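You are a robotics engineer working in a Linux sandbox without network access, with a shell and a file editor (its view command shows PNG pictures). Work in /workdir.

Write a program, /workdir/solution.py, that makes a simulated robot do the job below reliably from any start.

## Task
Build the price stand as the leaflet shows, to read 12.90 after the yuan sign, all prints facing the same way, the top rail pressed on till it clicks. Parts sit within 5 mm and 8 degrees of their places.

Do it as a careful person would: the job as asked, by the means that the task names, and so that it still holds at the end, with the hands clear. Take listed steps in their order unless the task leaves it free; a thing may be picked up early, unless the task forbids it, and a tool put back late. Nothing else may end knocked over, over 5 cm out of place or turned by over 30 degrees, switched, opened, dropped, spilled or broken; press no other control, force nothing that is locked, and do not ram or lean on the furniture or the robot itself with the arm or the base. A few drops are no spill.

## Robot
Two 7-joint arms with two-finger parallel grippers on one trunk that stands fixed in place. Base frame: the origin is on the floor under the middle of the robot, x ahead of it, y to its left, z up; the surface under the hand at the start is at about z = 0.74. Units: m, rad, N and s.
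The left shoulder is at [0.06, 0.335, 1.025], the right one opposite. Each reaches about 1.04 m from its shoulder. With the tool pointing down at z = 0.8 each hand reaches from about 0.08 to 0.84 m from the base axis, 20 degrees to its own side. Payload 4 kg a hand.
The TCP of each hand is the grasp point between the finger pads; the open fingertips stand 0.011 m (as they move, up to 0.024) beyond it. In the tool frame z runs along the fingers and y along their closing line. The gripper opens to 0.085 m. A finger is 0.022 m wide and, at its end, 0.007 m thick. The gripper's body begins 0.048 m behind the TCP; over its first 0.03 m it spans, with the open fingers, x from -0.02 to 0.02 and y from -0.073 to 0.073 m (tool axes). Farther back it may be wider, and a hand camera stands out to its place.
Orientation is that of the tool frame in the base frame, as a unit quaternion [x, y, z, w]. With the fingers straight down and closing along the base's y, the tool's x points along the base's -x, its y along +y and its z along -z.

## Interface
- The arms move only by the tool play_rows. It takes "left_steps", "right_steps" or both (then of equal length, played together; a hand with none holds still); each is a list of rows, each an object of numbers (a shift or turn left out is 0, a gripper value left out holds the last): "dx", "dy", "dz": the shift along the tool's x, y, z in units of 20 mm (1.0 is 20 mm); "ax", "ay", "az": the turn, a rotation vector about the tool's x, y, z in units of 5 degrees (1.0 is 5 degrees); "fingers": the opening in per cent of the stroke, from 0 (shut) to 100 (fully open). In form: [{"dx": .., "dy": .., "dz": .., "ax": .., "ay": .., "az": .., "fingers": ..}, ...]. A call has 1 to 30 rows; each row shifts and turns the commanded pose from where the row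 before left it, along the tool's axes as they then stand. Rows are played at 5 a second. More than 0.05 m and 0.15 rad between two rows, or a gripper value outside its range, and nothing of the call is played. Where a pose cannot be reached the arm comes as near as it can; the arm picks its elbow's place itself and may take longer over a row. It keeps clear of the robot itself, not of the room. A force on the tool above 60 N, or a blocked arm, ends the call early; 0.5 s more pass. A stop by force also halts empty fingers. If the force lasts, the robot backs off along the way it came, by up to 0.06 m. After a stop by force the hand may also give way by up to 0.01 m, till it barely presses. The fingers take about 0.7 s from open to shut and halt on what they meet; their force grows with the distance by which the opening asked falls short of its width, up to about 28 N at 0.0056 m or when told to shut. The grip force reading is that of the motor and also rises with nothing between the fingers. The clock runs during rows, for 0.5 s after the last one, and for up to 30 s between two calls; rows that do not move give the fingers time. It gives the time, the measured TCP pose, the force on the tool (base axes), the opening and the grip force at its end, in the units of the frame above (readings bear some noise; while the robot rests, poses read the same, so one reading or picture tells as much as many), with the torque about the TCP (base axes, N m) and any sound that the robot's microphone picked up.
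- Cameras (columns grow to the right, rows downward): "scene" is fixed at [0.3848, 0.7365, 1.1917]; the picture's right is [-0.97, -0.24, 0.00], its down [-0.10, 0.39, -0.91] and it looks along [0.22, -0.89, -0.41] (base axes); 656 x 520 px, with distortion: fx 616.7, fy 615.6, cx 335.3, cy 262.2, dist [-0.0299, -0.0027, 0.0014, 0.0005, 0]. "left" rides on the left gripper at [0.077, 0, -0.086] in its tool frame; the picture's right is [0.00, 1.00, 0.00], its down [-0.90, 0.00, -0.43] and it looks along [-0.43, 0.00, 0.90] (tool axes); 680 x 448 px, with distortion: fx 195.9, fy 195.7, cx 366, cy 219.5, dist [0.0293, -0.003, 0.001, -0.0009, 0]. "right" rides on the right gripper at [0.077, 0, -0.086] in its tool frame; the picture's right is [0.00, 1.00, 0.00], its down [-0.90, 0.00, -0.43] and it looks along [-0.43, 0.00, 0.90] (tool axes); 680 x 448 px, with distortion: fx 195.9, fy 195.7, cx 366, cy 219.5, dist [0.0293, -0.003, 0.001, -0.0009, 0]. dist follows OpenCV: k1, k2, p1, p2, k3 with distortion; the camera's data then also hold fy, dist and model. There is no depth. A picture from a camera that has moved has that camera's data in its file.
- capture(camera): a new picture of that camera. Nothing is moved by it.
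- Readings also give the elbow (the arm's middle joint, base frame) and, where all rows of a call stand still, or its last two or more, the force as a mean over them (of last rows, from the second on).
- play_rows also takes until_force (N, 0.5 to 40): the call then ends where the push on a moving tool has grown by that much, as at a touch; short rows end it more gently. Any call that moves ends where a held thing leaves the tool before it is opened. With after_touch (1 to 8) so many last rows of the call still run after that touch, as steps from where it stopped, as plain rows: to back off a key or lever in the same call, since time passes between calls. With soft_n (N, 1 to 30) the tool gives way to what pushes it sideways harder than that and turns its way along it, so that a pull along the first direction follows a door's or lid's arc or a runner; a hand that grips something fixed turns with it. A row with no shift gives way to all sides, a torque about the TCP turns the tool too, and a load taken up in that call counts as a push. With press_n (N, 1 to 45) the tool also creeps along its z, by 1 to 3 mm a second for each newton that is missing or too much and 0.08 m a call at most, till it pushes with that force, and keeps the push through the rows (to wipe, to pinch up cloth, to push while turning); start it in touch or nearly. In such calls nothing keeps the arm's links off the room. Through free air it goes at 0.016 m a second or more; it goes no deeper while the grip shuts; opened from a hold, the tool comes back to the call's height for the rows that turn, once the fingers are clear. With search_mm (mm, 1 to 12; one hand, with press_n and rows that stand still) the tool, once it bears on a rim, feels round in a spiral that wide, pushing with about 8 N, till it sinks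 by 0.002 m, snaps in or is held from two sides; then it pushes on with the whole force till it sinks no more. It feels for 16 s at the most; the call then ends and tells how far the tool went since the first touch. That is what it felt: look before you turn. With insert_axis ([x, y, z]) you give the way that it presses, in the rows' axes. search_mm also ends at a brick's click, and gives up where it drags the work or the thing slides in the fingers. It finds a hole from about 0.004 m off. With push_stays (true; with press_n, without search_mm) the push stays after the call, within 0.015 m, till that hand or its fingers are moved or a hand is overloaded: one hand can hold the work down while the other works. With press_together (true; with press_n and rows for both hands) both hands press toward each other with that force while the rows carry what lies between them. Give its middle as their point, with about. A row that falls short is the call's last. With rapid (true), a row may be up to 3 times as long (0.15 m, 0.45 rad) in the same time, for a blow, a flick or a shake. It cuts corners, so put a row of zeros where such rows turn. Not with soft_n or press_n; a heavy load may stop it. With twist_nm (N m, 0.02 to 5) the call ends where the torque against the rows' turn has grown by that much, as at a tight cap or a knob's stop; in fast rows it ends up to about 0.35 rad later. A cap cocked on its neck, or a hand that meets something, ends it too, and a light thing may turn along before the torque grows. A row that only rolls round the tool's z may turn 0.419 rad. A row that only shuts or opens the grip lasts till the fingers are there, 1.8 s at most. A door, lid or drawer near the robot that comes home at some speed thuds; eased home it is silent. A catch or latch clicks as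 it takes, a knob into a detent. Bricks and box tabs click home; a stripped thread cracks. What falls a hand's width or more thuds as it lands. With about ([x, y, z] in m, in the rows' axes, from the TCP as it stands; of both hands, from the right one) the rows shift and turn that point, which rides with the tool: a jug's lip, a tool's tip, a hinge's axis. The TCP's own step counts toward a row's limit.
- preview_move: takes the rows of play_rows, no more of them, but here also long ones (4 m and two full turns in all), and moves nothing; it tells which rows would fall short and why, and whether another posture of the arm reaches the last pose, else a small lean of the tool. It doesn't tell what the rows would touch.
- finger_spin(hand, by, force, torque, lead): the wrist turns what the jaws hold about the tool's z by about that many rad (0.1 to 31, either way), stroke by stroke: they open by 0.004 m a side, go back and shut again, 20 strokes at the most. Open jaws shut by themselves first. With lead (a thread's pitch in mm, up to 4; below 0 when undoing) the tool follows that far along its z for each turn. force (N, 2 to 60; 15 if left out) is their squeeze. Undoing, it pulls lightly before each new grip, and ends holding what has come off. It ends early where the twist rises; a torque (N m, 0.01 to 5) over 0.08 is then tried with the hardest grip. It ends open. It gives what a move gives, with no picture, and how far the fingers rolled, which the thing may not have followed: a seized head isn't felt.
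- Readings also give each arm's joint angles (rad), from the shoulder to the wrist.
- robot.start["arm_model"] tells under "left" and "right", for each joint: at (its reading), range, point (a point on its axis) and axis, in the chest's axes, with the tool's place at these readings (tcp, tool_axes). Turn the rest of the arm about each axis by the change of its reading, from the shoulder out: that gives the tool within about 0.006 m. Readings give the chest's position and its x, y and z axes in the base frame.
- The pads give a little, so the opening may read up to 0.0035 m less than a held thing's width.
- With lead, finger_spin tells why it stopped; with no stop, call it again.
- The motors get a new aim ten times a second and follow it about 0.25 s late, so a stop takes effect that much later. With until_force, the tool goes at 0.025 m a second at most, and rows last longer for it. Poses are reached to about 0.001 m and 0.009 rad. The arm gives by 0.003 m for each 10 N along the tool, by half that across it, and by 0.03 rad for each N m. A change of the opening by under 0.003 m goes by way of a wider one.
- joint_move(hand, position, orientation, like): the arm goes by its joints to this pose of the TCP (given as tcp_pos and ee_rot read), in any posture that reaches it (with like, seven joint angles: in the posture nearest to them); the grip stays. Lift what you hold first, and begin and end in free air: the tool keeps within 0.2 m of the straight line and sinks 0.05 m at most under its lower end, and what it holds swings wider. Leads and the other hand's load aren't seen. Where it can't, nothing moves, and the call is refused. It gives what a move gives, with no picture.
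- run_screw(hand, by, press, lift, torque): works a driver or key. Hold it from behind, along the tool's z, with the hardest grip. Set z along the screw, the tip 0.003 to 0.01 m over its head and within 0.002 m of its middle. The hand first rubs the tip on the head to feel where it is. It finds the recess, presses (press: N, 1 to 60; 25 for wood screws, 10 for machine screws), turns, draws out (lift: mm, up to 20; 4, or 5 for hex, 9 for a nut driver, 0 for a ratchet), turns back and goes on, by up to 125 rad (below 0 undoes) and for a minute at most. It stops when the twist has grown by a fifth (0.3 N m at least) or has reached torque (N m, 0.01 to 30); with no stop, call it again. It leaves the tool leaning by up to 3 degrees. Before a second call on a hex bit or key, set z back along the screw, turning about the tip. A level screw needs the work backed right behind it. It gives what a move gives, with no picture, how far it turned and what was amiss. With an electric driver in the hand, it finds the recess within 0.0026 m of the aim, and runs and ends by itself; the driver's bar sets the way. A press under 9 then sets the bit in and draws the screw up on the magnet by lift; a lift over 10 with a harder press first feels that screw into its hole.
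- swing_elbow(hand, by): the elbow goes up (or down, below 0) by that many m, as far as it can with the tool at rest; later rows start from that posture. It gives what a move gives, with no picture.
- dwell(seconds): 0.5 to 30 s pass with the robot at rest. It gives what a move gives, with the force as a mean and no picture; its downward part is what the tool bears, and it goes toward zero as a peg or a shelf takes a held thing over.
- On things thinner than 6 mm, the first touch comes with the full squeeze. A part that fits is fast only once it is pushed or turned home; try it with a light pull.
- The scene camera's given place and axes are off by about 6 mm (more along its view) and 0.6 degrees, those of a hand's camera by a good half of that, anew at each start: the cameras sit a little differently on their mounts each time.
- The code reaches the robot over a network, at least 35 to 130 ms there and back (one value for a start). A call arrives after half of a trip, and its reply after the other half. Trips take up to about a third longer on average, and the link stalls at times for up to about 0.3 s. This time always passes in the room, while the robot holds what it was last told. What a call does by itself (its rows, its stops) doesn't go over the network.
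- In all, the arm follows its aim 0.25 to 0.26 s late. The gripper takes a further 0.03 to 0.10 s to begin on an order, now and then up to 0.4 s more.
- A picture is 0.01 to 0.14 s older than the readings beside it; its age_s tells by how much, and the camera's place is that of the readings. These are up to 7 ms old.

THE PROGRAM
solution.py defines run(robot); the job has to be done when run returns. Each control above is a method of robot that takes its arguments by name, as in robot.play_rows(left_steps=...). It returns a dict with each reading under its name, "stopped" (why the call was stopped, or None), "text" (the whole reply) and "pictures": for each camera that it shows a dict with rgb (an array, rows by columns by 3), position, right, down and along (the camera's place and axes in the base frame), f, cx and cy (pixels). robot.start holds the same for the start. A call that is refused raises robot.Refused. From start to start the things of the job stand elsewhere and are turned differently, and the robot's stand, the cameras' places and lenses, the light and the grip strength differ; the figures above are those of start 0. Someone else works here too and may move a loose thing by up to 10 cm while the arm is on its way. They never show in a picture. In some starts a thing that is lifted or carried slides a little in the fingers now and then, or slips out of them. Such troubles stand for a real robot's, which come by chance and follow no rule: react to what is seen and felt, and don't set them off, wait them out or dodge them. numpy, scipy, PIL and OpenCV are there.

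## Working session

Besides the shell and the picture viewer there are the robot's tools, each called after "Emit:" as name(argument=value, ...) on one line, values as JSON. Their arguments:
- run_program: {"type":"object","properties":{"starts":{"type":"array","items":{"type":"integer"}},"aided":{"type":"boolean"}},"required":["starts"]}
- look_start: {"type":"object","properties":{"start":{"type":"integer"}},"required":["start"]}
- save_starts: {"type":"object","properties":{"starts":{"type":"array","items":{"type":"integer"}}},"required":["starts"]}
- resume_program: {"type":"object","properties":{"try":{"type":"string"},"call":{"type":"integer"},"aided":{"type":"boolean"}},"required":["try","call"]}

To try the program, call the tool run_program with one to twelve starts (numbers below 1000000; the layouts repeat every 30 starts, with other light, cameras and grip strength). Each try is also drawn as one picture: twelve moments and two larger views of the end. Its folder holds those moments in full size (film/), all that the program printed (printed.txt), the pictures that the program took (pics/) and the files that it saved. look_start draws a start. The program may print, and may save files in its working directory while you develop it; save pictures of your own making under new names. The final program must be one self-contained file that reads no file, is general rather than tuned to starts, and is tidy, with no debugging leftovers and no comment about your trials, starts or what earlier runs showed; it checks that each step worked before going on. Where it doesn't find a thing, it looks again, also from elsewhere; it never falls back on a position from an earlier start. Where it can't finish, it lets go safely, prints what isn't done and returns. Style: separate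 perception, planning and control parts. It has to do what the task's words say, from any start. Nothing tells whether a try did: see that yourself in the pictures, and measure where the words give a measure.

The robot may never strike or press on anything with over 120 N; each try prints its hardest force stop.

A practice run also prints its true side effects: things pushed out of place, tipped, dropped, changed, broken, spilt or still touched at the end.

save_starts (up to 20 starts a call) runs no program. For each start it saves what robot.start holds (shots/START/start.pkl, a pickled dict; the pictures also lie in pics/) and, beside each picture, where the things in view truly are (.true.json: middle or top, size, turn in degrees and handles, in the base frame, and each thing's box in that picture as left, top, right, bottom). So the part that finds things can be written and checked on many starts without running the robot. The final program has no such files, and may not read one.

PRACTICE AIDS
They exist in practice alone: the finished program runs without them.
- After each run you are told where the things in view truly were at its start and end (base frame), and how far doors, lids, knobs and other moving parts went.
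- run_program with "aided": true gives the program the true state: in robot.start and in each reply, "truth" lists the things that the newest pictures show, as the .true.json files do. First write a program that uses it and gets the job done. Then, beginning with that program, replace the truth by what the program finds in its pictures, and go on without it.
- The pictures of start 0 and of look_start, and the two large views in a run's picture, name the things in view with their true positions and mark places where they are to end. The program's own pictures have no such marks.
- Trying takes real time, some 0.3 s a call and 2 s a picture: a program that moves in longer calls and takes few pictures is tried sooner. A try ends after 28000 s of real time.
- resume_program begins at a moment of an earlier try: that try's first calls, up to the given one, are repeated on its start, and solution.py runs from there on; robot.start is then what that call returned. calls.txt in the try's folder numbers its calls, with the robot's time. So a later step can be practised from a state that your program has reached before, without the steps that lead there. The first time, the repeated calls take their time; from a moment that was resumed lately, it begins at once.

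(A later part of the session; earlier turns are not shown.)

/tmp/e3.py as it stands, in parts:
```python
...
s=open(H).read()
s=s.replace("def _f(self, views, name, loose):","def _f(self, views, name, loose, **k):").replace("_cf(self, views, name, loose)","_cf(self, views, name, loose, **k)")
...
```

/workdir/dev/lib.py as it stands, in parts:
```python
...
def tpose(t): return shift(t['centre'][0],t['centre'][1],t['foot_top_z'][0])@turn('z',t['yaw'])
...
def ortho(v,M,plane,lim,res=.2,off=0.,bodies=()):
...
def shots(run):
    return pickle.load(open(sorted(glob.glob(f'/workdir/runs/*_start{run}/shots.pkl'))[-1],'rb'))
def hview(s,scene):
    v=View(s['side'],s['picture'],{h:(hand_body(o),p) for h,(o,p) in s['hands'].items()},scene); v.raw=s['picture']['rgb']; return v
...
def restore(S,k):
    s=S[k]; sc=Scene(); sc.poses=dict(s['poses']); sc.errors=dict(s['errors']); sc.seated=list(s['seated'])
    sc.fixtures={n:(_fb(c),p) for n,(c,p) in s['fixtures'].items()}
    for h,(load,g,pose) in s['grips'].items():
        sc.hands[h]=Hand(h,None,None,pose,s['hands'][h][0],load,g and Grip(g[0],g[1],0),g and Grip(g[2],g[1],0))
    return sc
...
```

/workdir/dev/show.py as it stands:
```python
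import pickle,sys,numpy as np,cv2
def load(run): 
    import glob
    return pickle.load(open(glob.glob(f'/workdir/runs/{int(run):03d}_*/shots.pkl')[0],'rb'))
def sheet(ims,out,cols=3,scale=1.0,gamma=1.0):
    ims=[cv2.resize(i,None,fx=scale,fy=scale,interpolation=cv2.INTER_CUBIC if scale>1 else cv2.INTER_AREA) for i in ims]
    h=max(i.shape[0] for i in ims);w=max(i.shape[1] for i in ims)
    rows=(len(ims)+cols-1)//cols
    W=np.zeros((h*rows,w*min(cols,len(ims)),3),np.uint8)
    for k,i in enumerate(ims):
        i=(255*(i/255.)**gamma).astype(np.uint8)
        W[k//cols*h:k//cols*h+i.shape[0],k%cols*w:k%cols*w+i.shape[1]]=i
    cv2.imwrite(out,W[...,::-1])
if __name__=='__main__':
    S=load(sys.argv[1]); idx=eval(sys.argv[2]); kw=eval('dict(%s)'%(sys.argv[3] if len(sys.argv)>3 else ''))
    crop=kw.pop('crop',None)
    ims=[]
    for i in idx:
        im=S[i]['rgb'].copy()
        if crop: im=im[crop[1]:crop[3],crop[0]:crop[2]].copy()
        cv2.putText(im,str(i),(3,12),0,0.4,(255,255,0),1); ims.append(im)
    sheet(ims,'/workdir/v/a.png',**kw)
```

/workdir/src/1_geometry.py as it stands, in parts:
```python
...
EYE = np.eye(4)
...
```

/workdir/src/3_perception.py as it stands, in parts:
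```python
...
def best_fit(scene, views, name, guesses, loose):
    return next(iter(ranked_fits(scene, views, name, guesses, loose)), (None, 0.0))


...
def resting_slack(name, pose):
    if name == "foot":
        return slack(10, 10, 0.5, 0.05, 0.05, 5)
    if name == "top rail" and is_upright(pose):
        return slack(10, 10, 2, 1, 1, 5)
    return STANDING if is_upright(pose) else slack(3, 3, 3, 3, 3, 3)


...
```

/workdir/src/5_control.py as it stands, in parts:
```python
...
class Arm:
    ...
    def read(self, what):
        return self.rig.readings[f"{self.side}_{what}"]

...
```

View /workdir/v/a.png

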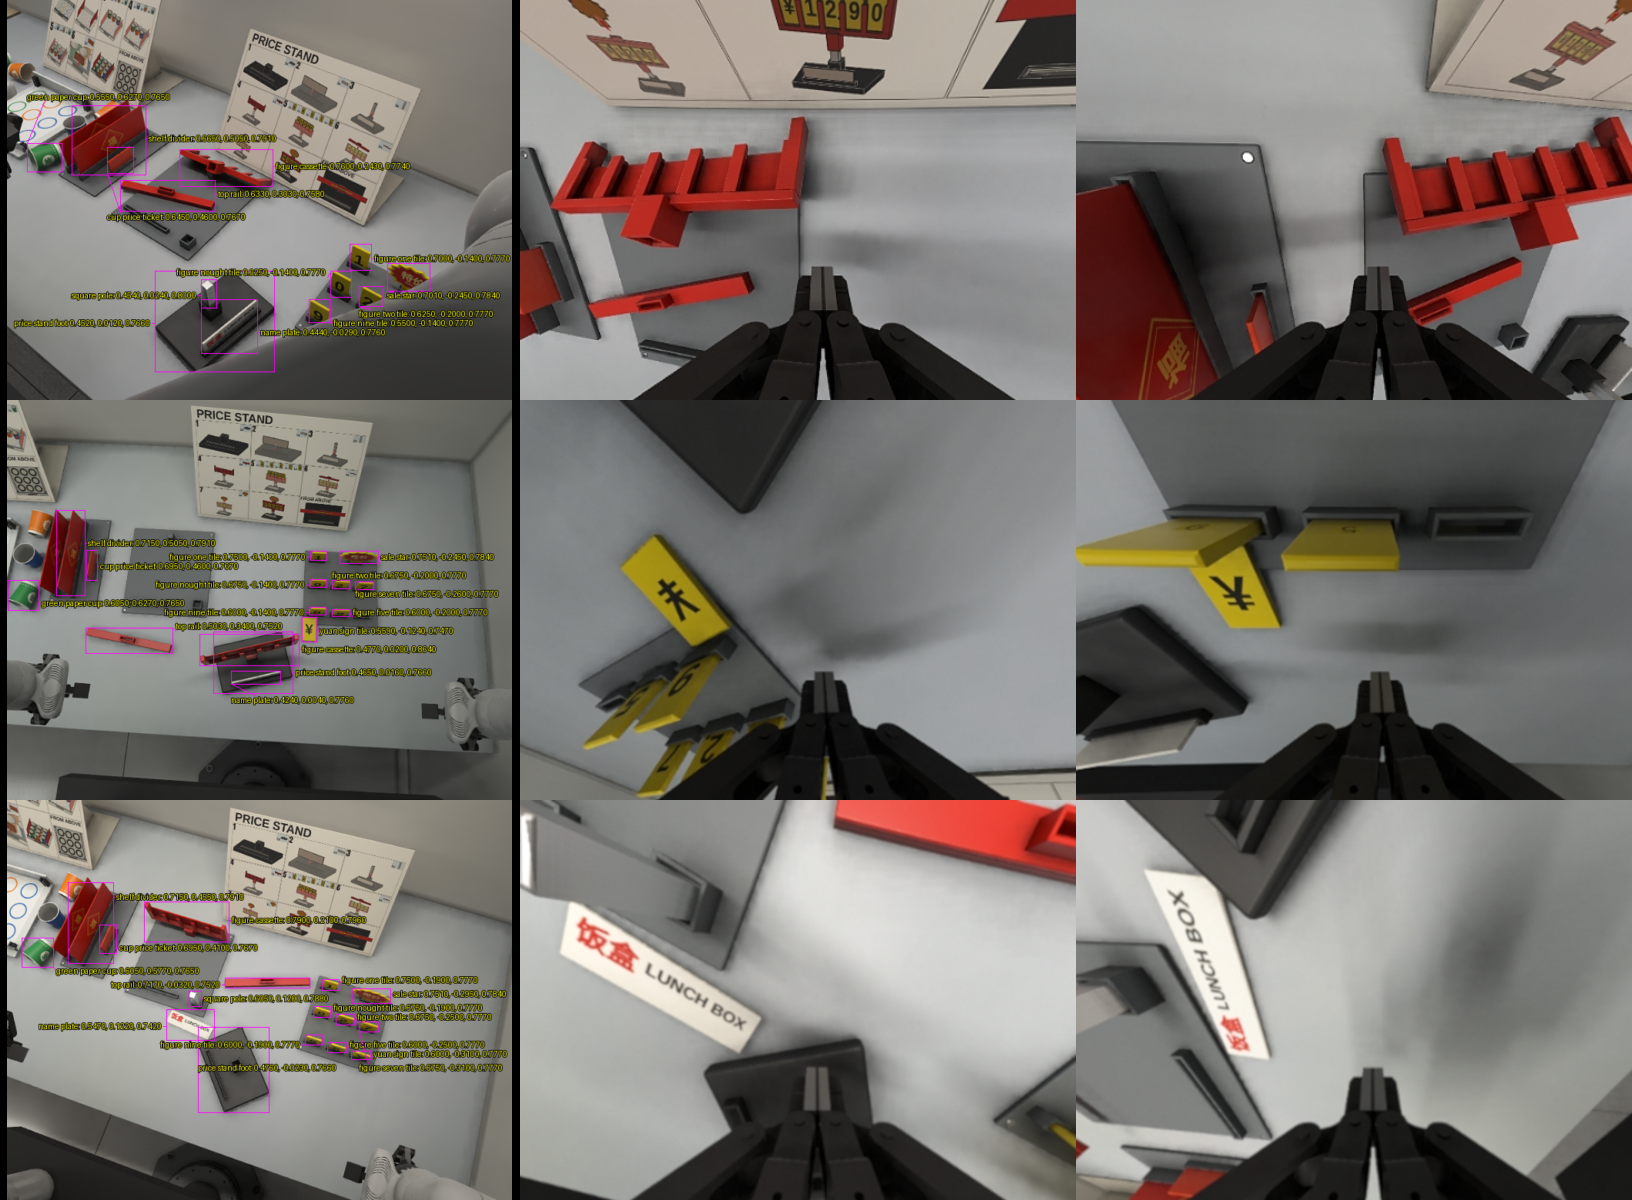

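```bash
cd /workdir && python3 -c "import mujoco" 2>&1 | tail -1; python3 -c "import pybullet" 2>&1 | tail -1; cat > dev/t27.py <<'E'
exec(open('/workdir/dev/lib.py').read())
ims=[]
for st,ks in ((335,(0,6,14,15,16,22)),(331,(1,5,7,11,12,13)),(302,(2,7,9,29,30,31))):
  S=shots(st)
  for k in ks:
    sc=restore(S,max(k,10)); v=hview(S[k],sc); n='foot'
    T=[s['truth']['foot'] for s in S[k:k+3]+S[k::-1] if 'foot' in s['truth']][0]
    p,_=best_fit(sc,[v],n,[tpose(T)],resting_slack(n,EYE))
    im=ortho(v,p,'xy',(-100,100,-70,80),.7,24.)
    ims.append((255*(im/255.)**.55).astype(np.uint8))
sheet(ims,'/workdir/v/a.png',6,1)
E
python3 dev/t27.py
```

```text
ModuleNotFoundError: No module named 'pybullet'
```

```bash
cd /workdir; wc -l src/* dev/*.py | tail -60; cat src/1_geometry* src/2_parts*
```

```text
   210 src/1_geometry.py
   299 src/2_parts.py
   648 src/3_perception.py
   431 src/4_planning.py
   239 src/5_control.py
   376 src/6_job.py
    11 dev/ba.py
    58 dev/c0.py
    21 dev/drop.py
    41 dev/dry.py
    33 dev/e1.py
    34 dev/e2.py
    43 dev/e3.py
    58 dev/e4.py
    25 dev/e5.py
    34 dev/e6.py
    73 dev/e7.py
    35 dev/e8.py
     5 dev/ed.py
     9 dev/ends.py
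    51 dev/fake.py
    80 dev/fit0.py
    52 dev/fit1.py
   106 dev/hooks.py
    60 dev/lib.py
    43 dev/mini.py
    10 dev/o1.py
    17 dev/o2.py
    70 dev/p_geom.py
     9 dev/p_head.py
     4 dev/r0.py
    22 dev/show.py
    16 dev/sum1.py
    12 dev/t1.py
     8 dev/t2.py
     9 dev/t20.py
    23 dev/t21.py
    11 dev/t22.py
    22 dev/t23.py
    10 dev/t24.py
     7 dev/t25.py
    12 dev/t26.py
    11 dev/t27.py
    12 dev/t3.py
    15 dev/t4.py
    12 dev/t5.py
    10 dev/truths.py
    35 dev/vis0.py
     6 dev/x_survey.py
  3438 total
"""Builds the price stand: foot, name plate, pole, cassette, five tiles, top rail, star.

The file has five parts: geometry, a description of the parts and the hands, perception,
planning and control. The job itself, which ties them together, comes last.
"""

import itertools
from contextlib import suppress
from dataclasses import dataclass, replace
from functools import cached_property, lru_cache

import cv2
import numpy as np
from scipy.optimize import linear_sum_assignment
from scipy.spatial.transform import Rotation

# ======================================================================================
# Geometry
# ======================================================================================

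MM = 1e-3
EYE = np.eye(4)
X, Y, Z = np.eye(3)
inv = np.linalg.inv
norm = np.linalg.norm


def frame(rotation=np.eye(3), origin=(0, 0, 0)):
    pose = np.eye(4)
    pose[:3, :3], pose[:3, 3] = rotation, origin
    return pose


def shift(x=0.0, y=0.0, z=0.0):
    return frame(origin=(x, y, z))


def turn(axis, degrees):
    return frame(Rotation.from_euler(axis, degrees, degrees=True).as_matrix())


def twist(step):
    """The pose that a shift (3 numbers) and a rotation vector (3 more) stand for."""
    return frame(Rotation.from_rotvec(step[3:]).as_matrix(), step[:3])


def untwist(pose):
    return np.r_[pose[:3, 3], Rotation.from_matrix(pose[:3, :3]).as_rotvec()]


def about(point, pose):
    """The same motion as pose, but round a point instead of the origin."""
    return shift(*point) @ pose @ shift(*-np.asarray(point))


def carry(pose, points):
    return np.asarray(points) @ pose[:3, :3].T + pose[:3, 3]


def gap(a, b):
    """Distance (m) and angle (degrees) between two poses."""
    step = untwist(inv(a) @ b)
    return norm(step[:3]), np.degrees(norm(step[3:]))


def heading(vector):
    return np.degrees(np.arctan2(vector[1], vector[0]))


def compass(degrees):
    return np.array([np.cos(np.radians(degrees)), np.sin(np.radians(degrees)), 0.0])


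def wrap(degrees):
    return (degrees + 180) % 360 - 180


def unit(vector):
    return vector / (np.sqrt(dot(vector, vector))[..., None] + 1e-12)


def dot(a, b):
    return np.einsum("...i,...i", a, b)


def spread(rows, count):
    """At most count of the rows, evenly picked."""
    return rows[np.linspace(0, len(rows) - 1, min(count, len(rows))).astype(int)]


def pointing_down(point, yaw, pitch=0.0):
    """A tool pose whose camera heads along yaw and whose fingers lean that way by pitch."""
    return shift(*point) @ turn("z", yaw) @ turn("y", 180 - pitch)


def nearest_rotation(axes):
    left, _, right = np.linalg.svd(np.transpose(axes))
    return left @ right


class Chain:
    """An arm's joints, after the robot's own description of them."""

    ELBOW, WRIST = 3, 5

    def __init__(self, model, chest):
        self.zero, self.limits = np.array(model["at"]), np.array(model["range"]).T
        self.axes = unit(np.array(model["axis"]) @ chest[:3, :3].T)
        self.points = carry(chest, model["point"])
        self.tool = chest @ frame(nearest_rotation(model["tool_axes"]), model["tcp"])

    def forward(self, angles):
        """The tool's pose, and the places and the axes of the joints."""
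        turns = Rotation.from_rotvec(self.axes * (angles - self.zero)[:, None]).as_matrix()
        pose, joints = EYE, []
        for point, axis, turned in zip(self.points, self.axes, turns):
            joints.append((carry(pose, point), pose[:3, :3] @ axis))
            pose = pose @ frame(turned, point - turned @ point)
        return pose @ self.tool, *np.swapaxes(joints, 0, 1)

    def trace(self, angles, poses):
        """Yields the joints' angles and places as the tool follows a row of poses with the
        least motion of the joints."""
        for goal in poses:
            tool, places, axes = self.forward(angles)
            slope = np.c_[np.cross(axes, tool[:3, 3] - places), axes]
            way = np.r_[(goal - tool)[:3, 3], np.cross(tool[:3, :3].T, goal[:3, :3].T).sum(0) / 2]
            angles = angles + slope @ np.linalg.solve(slope.T @ slope + 1e-5 * np.eye(6), way)
            yield angles, places


def prism(corners, y0, y1):
    """The 8 corners (m) of a convex quadrilateral in x and z (mm), drawn out along y."""
    return np.array([[x, y, z] for y in (y0, y1) for x, z in corners]) * MM


def box(x0, x1, y0, y1, z0, z1):
    return prism([(x0, z0), (x1, z0), (x1, z1), (x0, z1)], y0, y1)


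def first_hit(planes, origin, rays):
    """For each ray, the multiple of it at which it first enters one of some convex solids."""
    slope = planes[..., :3] @ rays.T + 1e-12
    steps = -(planes[..., :3] @ origin + planes[..., 3])[..., None] / slope
    enter = np.where(slope < 0, steps, -np.inf).max(1)
    leave = np.where(slope > 0, steps, np.inf).min(1)
    return np.where((enter < leave) & (enter > 0), enter, np.inf).min(0)


class Body:
    """A rigid shape made of convex solids, with points along its outer edges."""

    FACES = np.array(
        [(0, 1, 2, 3), (4, 5, 6, 7), (0, 1, 5, 4), (1, 2, 6, 5), (2, 3, 7, 6), (3, 0, 4, 7)]
    )

    def __init__(self, solids, spacing=2.5 * MM):
        self.corners = np.array(solids)
        a, b, c, _ = self.corners[:, self.FACES].transpose(2, 0, 1, 3)
        normals = unit(np.cross(b - a, c - a) / MM**2)
        normals *= np.sign(dot(normals, a - self.corners.mean(1, keepdims=True)))[..., None]
        self.planes = np.concatenate([normals, -dot(normals, a)[..., None]], axis=2)
        self.low, self.high = self.corners.min((0, 1)), self.corners.max((0, 1))
        self.middle, self.radius = (self.low + self.high) / 2, norm(self.high - self.low) / 2
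        self._sample_edges(normals, spacing)

    def _sample_edges(self, normals, spacing):
        """Sets points on the edges, the edges' directions and their two faces' normals."""
        rows = []
        for i, j in itertools.combinations(range(6), 2):
            shared = np.intersect1d(self.FACES[i], self.FACES[j])
            for corners, faces in zip(self.corners, normals) if len(shared) else ():
                a, b = corners[shared]
                count = int(np.ceil(norm(b - a) / spacing))
                for share in (np.arange(count) + 0.5) / count:
                    rows.append((a + share * (b - a), unit(b - a), faces[i], faces[j]))
        points, _, one, two = np.array(rows).transpose(1, 0, 2)
        outer = np.ones(len(points), bool)
        for way in (one - two, two - one, one + two):
            outer &= self.distance(points + 0.1 * MM * way) > 0
        self.points, self.along, self.one, self.two = np.array(rows)[outer].transpose(1, 0, 2)

    def distance(self, points):
        """How far points are from the body at least; below zero inside it."""
        return (self.planes[..., :3] @ points.T + self.planes[..., 3:]).max(1).min(0)

    @cached_property
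    def lattices(self):
        """For each solid, points along its edges and diagonals."""
        i, j = np.triu_indices(8, 1)
        a, b = self.corners[:, i], self.corners[:, j]
        return np.concatenate([self.corners, (2 * a + b) / 3, (a + 2 * b) / 3], axis=1)

    def planes_at(self, pose):
        return self.planes @ inv(pose)


def clearance(a, pose_a, b, pose_b, enough=0.04):
    """The gap between two bodies, as far as it is less than enough."""
    least = enough
    for one, two, relative in ((a, b, inv(pose_b) @ pose_a), (b, a, inv(pose_a) @ pose_b)):
        if norm(carry(relative, one.middle) - two.middle) > one.radius + two.radius + enough:
            break
        points = carry(relative, one.points)
        points = points[((points > two.low - enough) & (points < two.high + enough)).all(1)]
        if len(points):
            least = min(least, two.distance(points).min())
    return least


# ======================================================================================
# The parts and the hands
#
# A part's axes: x to the reader's right, y to the back, z up; the origin is under its middle.
# ======================================================================================

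TABLE = 0.74
RACK = TABLE + 6 * MM
STROKE = 85 * MM
SIDE = {"left": 1, "right": -1}
MOUNT = shift(0.077, 0, -0.086) @ turn("y", -25.47) @ turn("z", 90)


def finger_reach(opening):
    """How far the fingertips stand beyond the TCP."""
    return (11 + 13.3 * np.sqrt(max(0.0, 1 - (opening / STROKE) ** 2))) * MM


def hand_body(opening):
    return _hand_body(round(opening / MM))


@lru_cache(None)
def _hand_body(opening):
    half, tip = opening / 2, finger_reach(opening * MM) / MM
    solids = [
        box(-38, 38, -38, 38, -140, -62),
        box(40, 100, -25, 25, -125, -70),
        box(-60, -38, -15, 15, -150, -100),
        box(-48, 80, -48, 48, -200, -140),
        box(-48, 48, -48, 48, -330, -200),
    ]
    finger = [
        (11, half, half + 7.5, tip - 12, tip),
        (11, half, half + 14, tip - 38, tip - 12),
        (20, half, half + 30, tip - 58, tip - 36),
        (20, min(half, 15), half + 45, tip - 75, tip - 50),
        (20, 15, 64 + half / 4, -100, tip - 75),
    ]
    for (x, y0, y1, z0, z1), side in itertools.product(finger, (1, -1)):
        solids.append(box(-x, x, side * y0, side * y1, z0, z1))
    return Body(solids, spacing=6 * MM)


@dataclass(frozen=True, eq=False)
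class Grip:
    pose: np.ndarray  # of the tool, in the part's axes
    width: float
    cost: float


def grips(tips, toward, closing, width, lean=0, cost=0.0):
    """The two grips with the fingertips at a point of the part (mm), which differ in the
    camera's side. The fingers point toward a direction, leant round the closing axis."""
    z = Rotation.from_rotvec(closing * np.radians(lean)).apply(toward)
    back = shift(z=-finger_reach(width * MM))
    poses = [frame(np.c_[np.cross(y, z), y, z], np.array(tips) * MM) for y in (closing, -closing)]
    return [Grip(pose @ back, width * MM, cost) for pose in poses]


def edge_grips(x, z, thickness, closing, width):
    """Grips on two edges of a flat part, from its front and from its back."""
    tips = [(way, (x, way * (thickness / 2 - 0.7), z)) for way in (1, -1)]
    return [grip for way, point in tips for grip in grips(point, way * Y, closing, width)]


class Print:
    """Pen strokes (mm) on a face, whose normal is the -y of its pose."""

    def __init__(self, face, area, strokes, pen, look, contrast):
        x0, x1, z0, z1 = area
        step = pen / 3
        grid = np.mgrid[x0:x1:step, z0:z1:step].reshape(2, -1).T
        away = np.full(len(grid), np.inf)
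        for stroke in map(np.array, strokes):
            for a, b in zip(stroke, stroke[1:]):
                share = np.clip((grid - a) @ (b - a) / dot(b - a, b - a), 0, 1)
                away = np.minimum(away, norm(grid - a - share[:, None] * (b - a), axis=1))
        self.ink = contrast * np.clip(1.25 - 1.5 * away / pen, 0, 1)
        self.points = carry(face, np.insert(grid, 1, 0, axis=1) * MM)
        self.normal, self.look = -face[:3, 1], look


def arc(x, z, wide, high, start=0, end=360):
    angles = np.radians(np.linspace(start, end, 13))
    return list(zip(x + wide * np.cos(angles), z + high * np.sin(angles)))


FIGURES = {
    "yuan": [[(-7.5, 12), (0, -1), (7.5, 12)], [(0, -1), (0, -11)]]
    + [[(-6.5, z), (6.5, z)] for z in (-1.2, -6.8)],
    "0": [arc(0, 0, 6.5, 11)],
    "1": [[(-6, 7), (1.2, 11.5), (1.2, -10.7)], [(-6, -10.7), (7.5, -10.7)]],
    "2": [arc(-3, 5.5, 6.2, 5.5, 165, -35) + [(-9.5, -10.7), (4.5, -10.7)], [(11, -13), (13, -13)]],
    "5": [[(6, 11), (-5.3, 11), (-6, 1)], arc(0, -4, 6.8, 7, 140, -160)],
    "7": [[(-6.5, 11), (7, 11), (0, -1), (-2.5, -11.5)]],
    "9": [arc(0, 4, 6.5, 7), arc(0, 0, 6.8, 11, 20, -145)],
}


def tile_prints(figure):
    """The large figure on a tile's front and the small one on its back."""
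    large = FIGURES[figure]
    small = [np.array(stroke) * 0.33 for stroke in large]
    front = shift(0, -2.5 * MM, 31.5 * MM)
    back = shift(0, 2.5 * MM, 31 * MM) @ turn("z", 180)
    return (
        Print(front, (-14, 14.5, -14, 15), large, 4.0, "light", -0.6),
        Print(back, (-13, 13, -14, 14), small, 2.4, "light", -0.2),
    )


def cassette_body():
    solids = [
        box(-12.5, 12.5, -12.5, 12.5, 0, 29),
        box(-98.3, 98.3, -6.3, 7, 29, 36.5),
        box(-98.3, 98.3, 3.3, 7, 36.5, 78.5),
        box(-108.4, -98.3, -6.3, 6.3, 29, 99),
        box(98.3, 108.4, -6.3, 6.3, 29, 99),
    ]
    for x in (-60, -20, 20, 60):
        solids.append(box(x - 5, x + 5, -6.3, -3.3, 36.5, 78.5))
        solids.append(box(x - 1.5, x + 1.5, -3.3, 3.3, 36.5, 78.5))
    return Body(solids)


def star_body():
    def rim(step, share):
        angle = step * np.pi / 14
        return share * 50 * np.cos(angle), 46 + share * 31 * np.sin(angle)

    points = [[(0, 46), rim(k - 1, 0.82), rim(k, 1), rim(k + 1, 0.82)] for k in range(0, 28, 2)]
    return Body([prism(point, -2, 2) for point in points] + [box(-15, 15, -2, 2, 0, 27)])


@dataclass(frozen=True, eq=False)
class Kind:
    body: Body
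    look: str
    grips: list
    prints: tuple = ()
    twins: tuple = (EYE,)  # turns that leave the part the same
    floors: tuple = (RACK,)  # on which it may stand at first
    bevel: float = 0.5 * MM
    depth: float = 0.0  # how far it goes into its seat
    push: float = 5.0  # the force that seats it


def turned_over(body):
    """A body as it is, and turned by half round each of its axes."""
    middle = body.middle * Z
    return (EYE, *(about(middle, turn(axis, 180)) for axis in "zyx"))


FACE_UP = turn("x", -90)
POLE_BODY = Body([box(-8, 8, -8, 8, 0, 85)])

FOOT = Kind(
    body=Body(
        [
            box(-90, 90, -60, 60, 0, 18),
            box(-14, 14, -2, 26, 18, 52),
            box(-66, 66, -48.5, -35.5, 18, 26),
        ]
    ),
    look="dark",
    grips=[
        grip
        for closing, lean in itertools.product((X, Y), (0, 15, -15, 30, -30))
        for grip in grips((0, 12, 23 + abs(lean) / 6), -Z, closing, 28, lean, abs(lean) / 30)
    ],
    prints=(
        Print(
            shift(z=24 * MM) @ FACE_UP,
            (-55, 55, -54, 54),
            [[(-60, -42), (60, -42)]],
            pen=10,
            look="dark",
            contrast=0.15,
        ),
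    ),
    floors=(TABLE,),
    bevel=2.7 * MM,
)
PLATE = Kind(
    body=Body([box(-60, 60, -2, 2, 0, 36)]),
    look="light",
    grips=grips((0, 0, 15), -Z, Y, 4) + edge_grips(42, 18, 4, Z, 36) + edge_grips(-42, 18, 4, Z, 36),
    prints=(Print(shift(y=-2 * MM), (-54, 54, 10, 28), [[(-47, 18), (-24, 18)]], 16, "red", 0.3),),
    depth=8 * MM,
)
POLE = Kind(
    body=POLE_BODY,
    look="light",
    grips=grips((0, 0, 50), -Z, Y, 16) + grips((0, -1, 58), -Z, X, 16, lean=45, cost=1),
    twins=tuple(
        end @ turn("z", angle) for end in turned_over(POLE_BODY)[::2] for angle in (0, 90, 180, 270)
    ),
    depth=34 * MM,
    push=10.0,
)
CASSETTE = Kind(
    body=cassette_body(),
    look="red",
    grips=grips((0, 5.2, 46), -Z, Y, 3.7)
    + grips((0, -9, 42), -Z, X, 50, lean=15, cost=1)
    + grips((0, -8, 45), -Z, X, 50, lean=25, cost=1.5)
    + grips((0, 1.5, 52), Y, X, 50)
    + edge_grips(0, 15, 18, X, 25),
    prints=(
        Print(
            shift(y=-5 * MM),
            (-90, 90, 42, 74),
            [[(x, 36), (x, 80)] for x in (-60, -20, 20, 60)],
            pen=10,
            look="light",
            contrast=0.1,
        ),
    ),
    floors=(RACK + MM,),
    depth=28.5 * MM,
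    push=10.0,
)
RAIL = Kind(
    body=Body([box(-112, 112, -10, 10, 0, 11.5), box(-19, 19, -5.5, 5.5, 11.5, 24)]),
    look="red",
    grips=grips((0, 0, 2), -Z, Y, 20)
    + grips((0, 1, 17), -Z, X, 38, lean=25, cost=1)
    + grips((0, 1, 20), -Z, X, 38, lean=45, cost=1.5)
    + grips((42, 9, 5.7), Y, Z, 11.5),
    twins=(EYE, turn("z", 180)),
    floors=(TABLE, RACK),
    depth=7.5 * MM,
    push=15.0,
)
STAR = Kind(
    body=star_body(),
    look="vivid",
    grips=grips((0, 0, 44), -Z, Y, 4) + edge_grips(0, 8, 4, X, 30),
    prints=(Print(shift(y=-2 * MM), (-48, 49, 12, 76), [arc(0, 46, 31, 19)], 12, "red", 0.6),),
    depth=12 * MM,
)
TILE = Kind(
    body=Body([box(-18, 18, -2.5, 2.5, 0, 62)]),
    look="yellow",
    grips=grips((0, 0, 45), -Z, Y, 5)
    + grips((-2, 0, 48), -Z, Y, 5, lean=20, cost=0.5)
    + grips((2, 0, 48), -Z, Y, 5, lean=-20, cost=0.5)
    + edge_grips(0, 31, 5, X, 36),
    depth=42 * MM,
)

PRICE = ("yuan", "1", "2", "9", "0")
TILES = {f"tile {figure}": replace(TILE, prints=tile_prints(figure)) for figure in FIGURES}
KINDS = {"foot": FOOT, "name plate": PLATE, "pole": POLE, "cassette": CASSETTE}
KINDS |= {"top rail": RAIL, "star": STAR, **TILES}

# The leaflet's steps: each part, the part that takes it, and its seat in that part's axes.
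SEATS = {
    "name plate": ("foot", shift(0, -42 * MM, 18 * MM)),
    "pole": ("foot", shift(0, 12 * MM, 18 * MM)),
    "cassette": ("pole", shift(z=56.5 * MM)),
    **{
        f"tile {figure}": ("cassette", shift(40 * MM * slot, 0, 36.5 * MM))
        for slot, figure in enumerate(PRICE, -2)
    },
    "top rail": ("cassette", shift(z=91.5 * MM)),
    "star": ("top rail", shift(z=12 * MM)),
}

# The holders in which parts stand on the racks, in the part's axes.
HOLDERS = {
    "name plate": Body([box(-64, 64, -6, 6, 0, 9)]),
    "pole": Body([box(-12, 12, -12, 12, 0, 26)]),
    "star": Body([box(-19, 19, -6, 6, 0, 13)]),
    **dict.fromkeys(TILES, Body([box(-22, 22, -6.5, 6.5, 0, 13)])),
}


def leaflet_body(right, left):
    """The leaning leaflet, in axes whose y runs along its lower edge."""
    return Body([box(15 * k - 10, 200, right, left, -5, 30 * (k + 1)) for k in range(11)], 10 * MM)


def bench_fixtures(cassette, tiles):
    """The racks and what else stands round them, from where the cassette and tiles stand."""
    bench = shift(*cassette[:2, 3], TABLE)
    places = np.array([carry(inv(bench), tile[:3, 3]) for tile in tiles]) / MM
    (near, right, _), (far, left, _) = places.min(0), places.max(0)
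    shapes = {
        "left rack": [box(-216, 31, -114, 111, -5, 6)],
        "right rack": [box(near - 27, far + 28, right - 46, left + 33, -5, 6)],
        "peg": [box(-8, 8, -8, 8, 0, 34)],
        "neighbours": [box(-200, 400, 180, 700, -5, 6), box(-190, 400, 195, 700, 0, 100)],
        "wall": [box(-700, 500, -1000, -835, -5, 900)],
    }
    return {name: (Body(solids, spacing=10 * MM), bench) for name, solids in shapes.items()}
```

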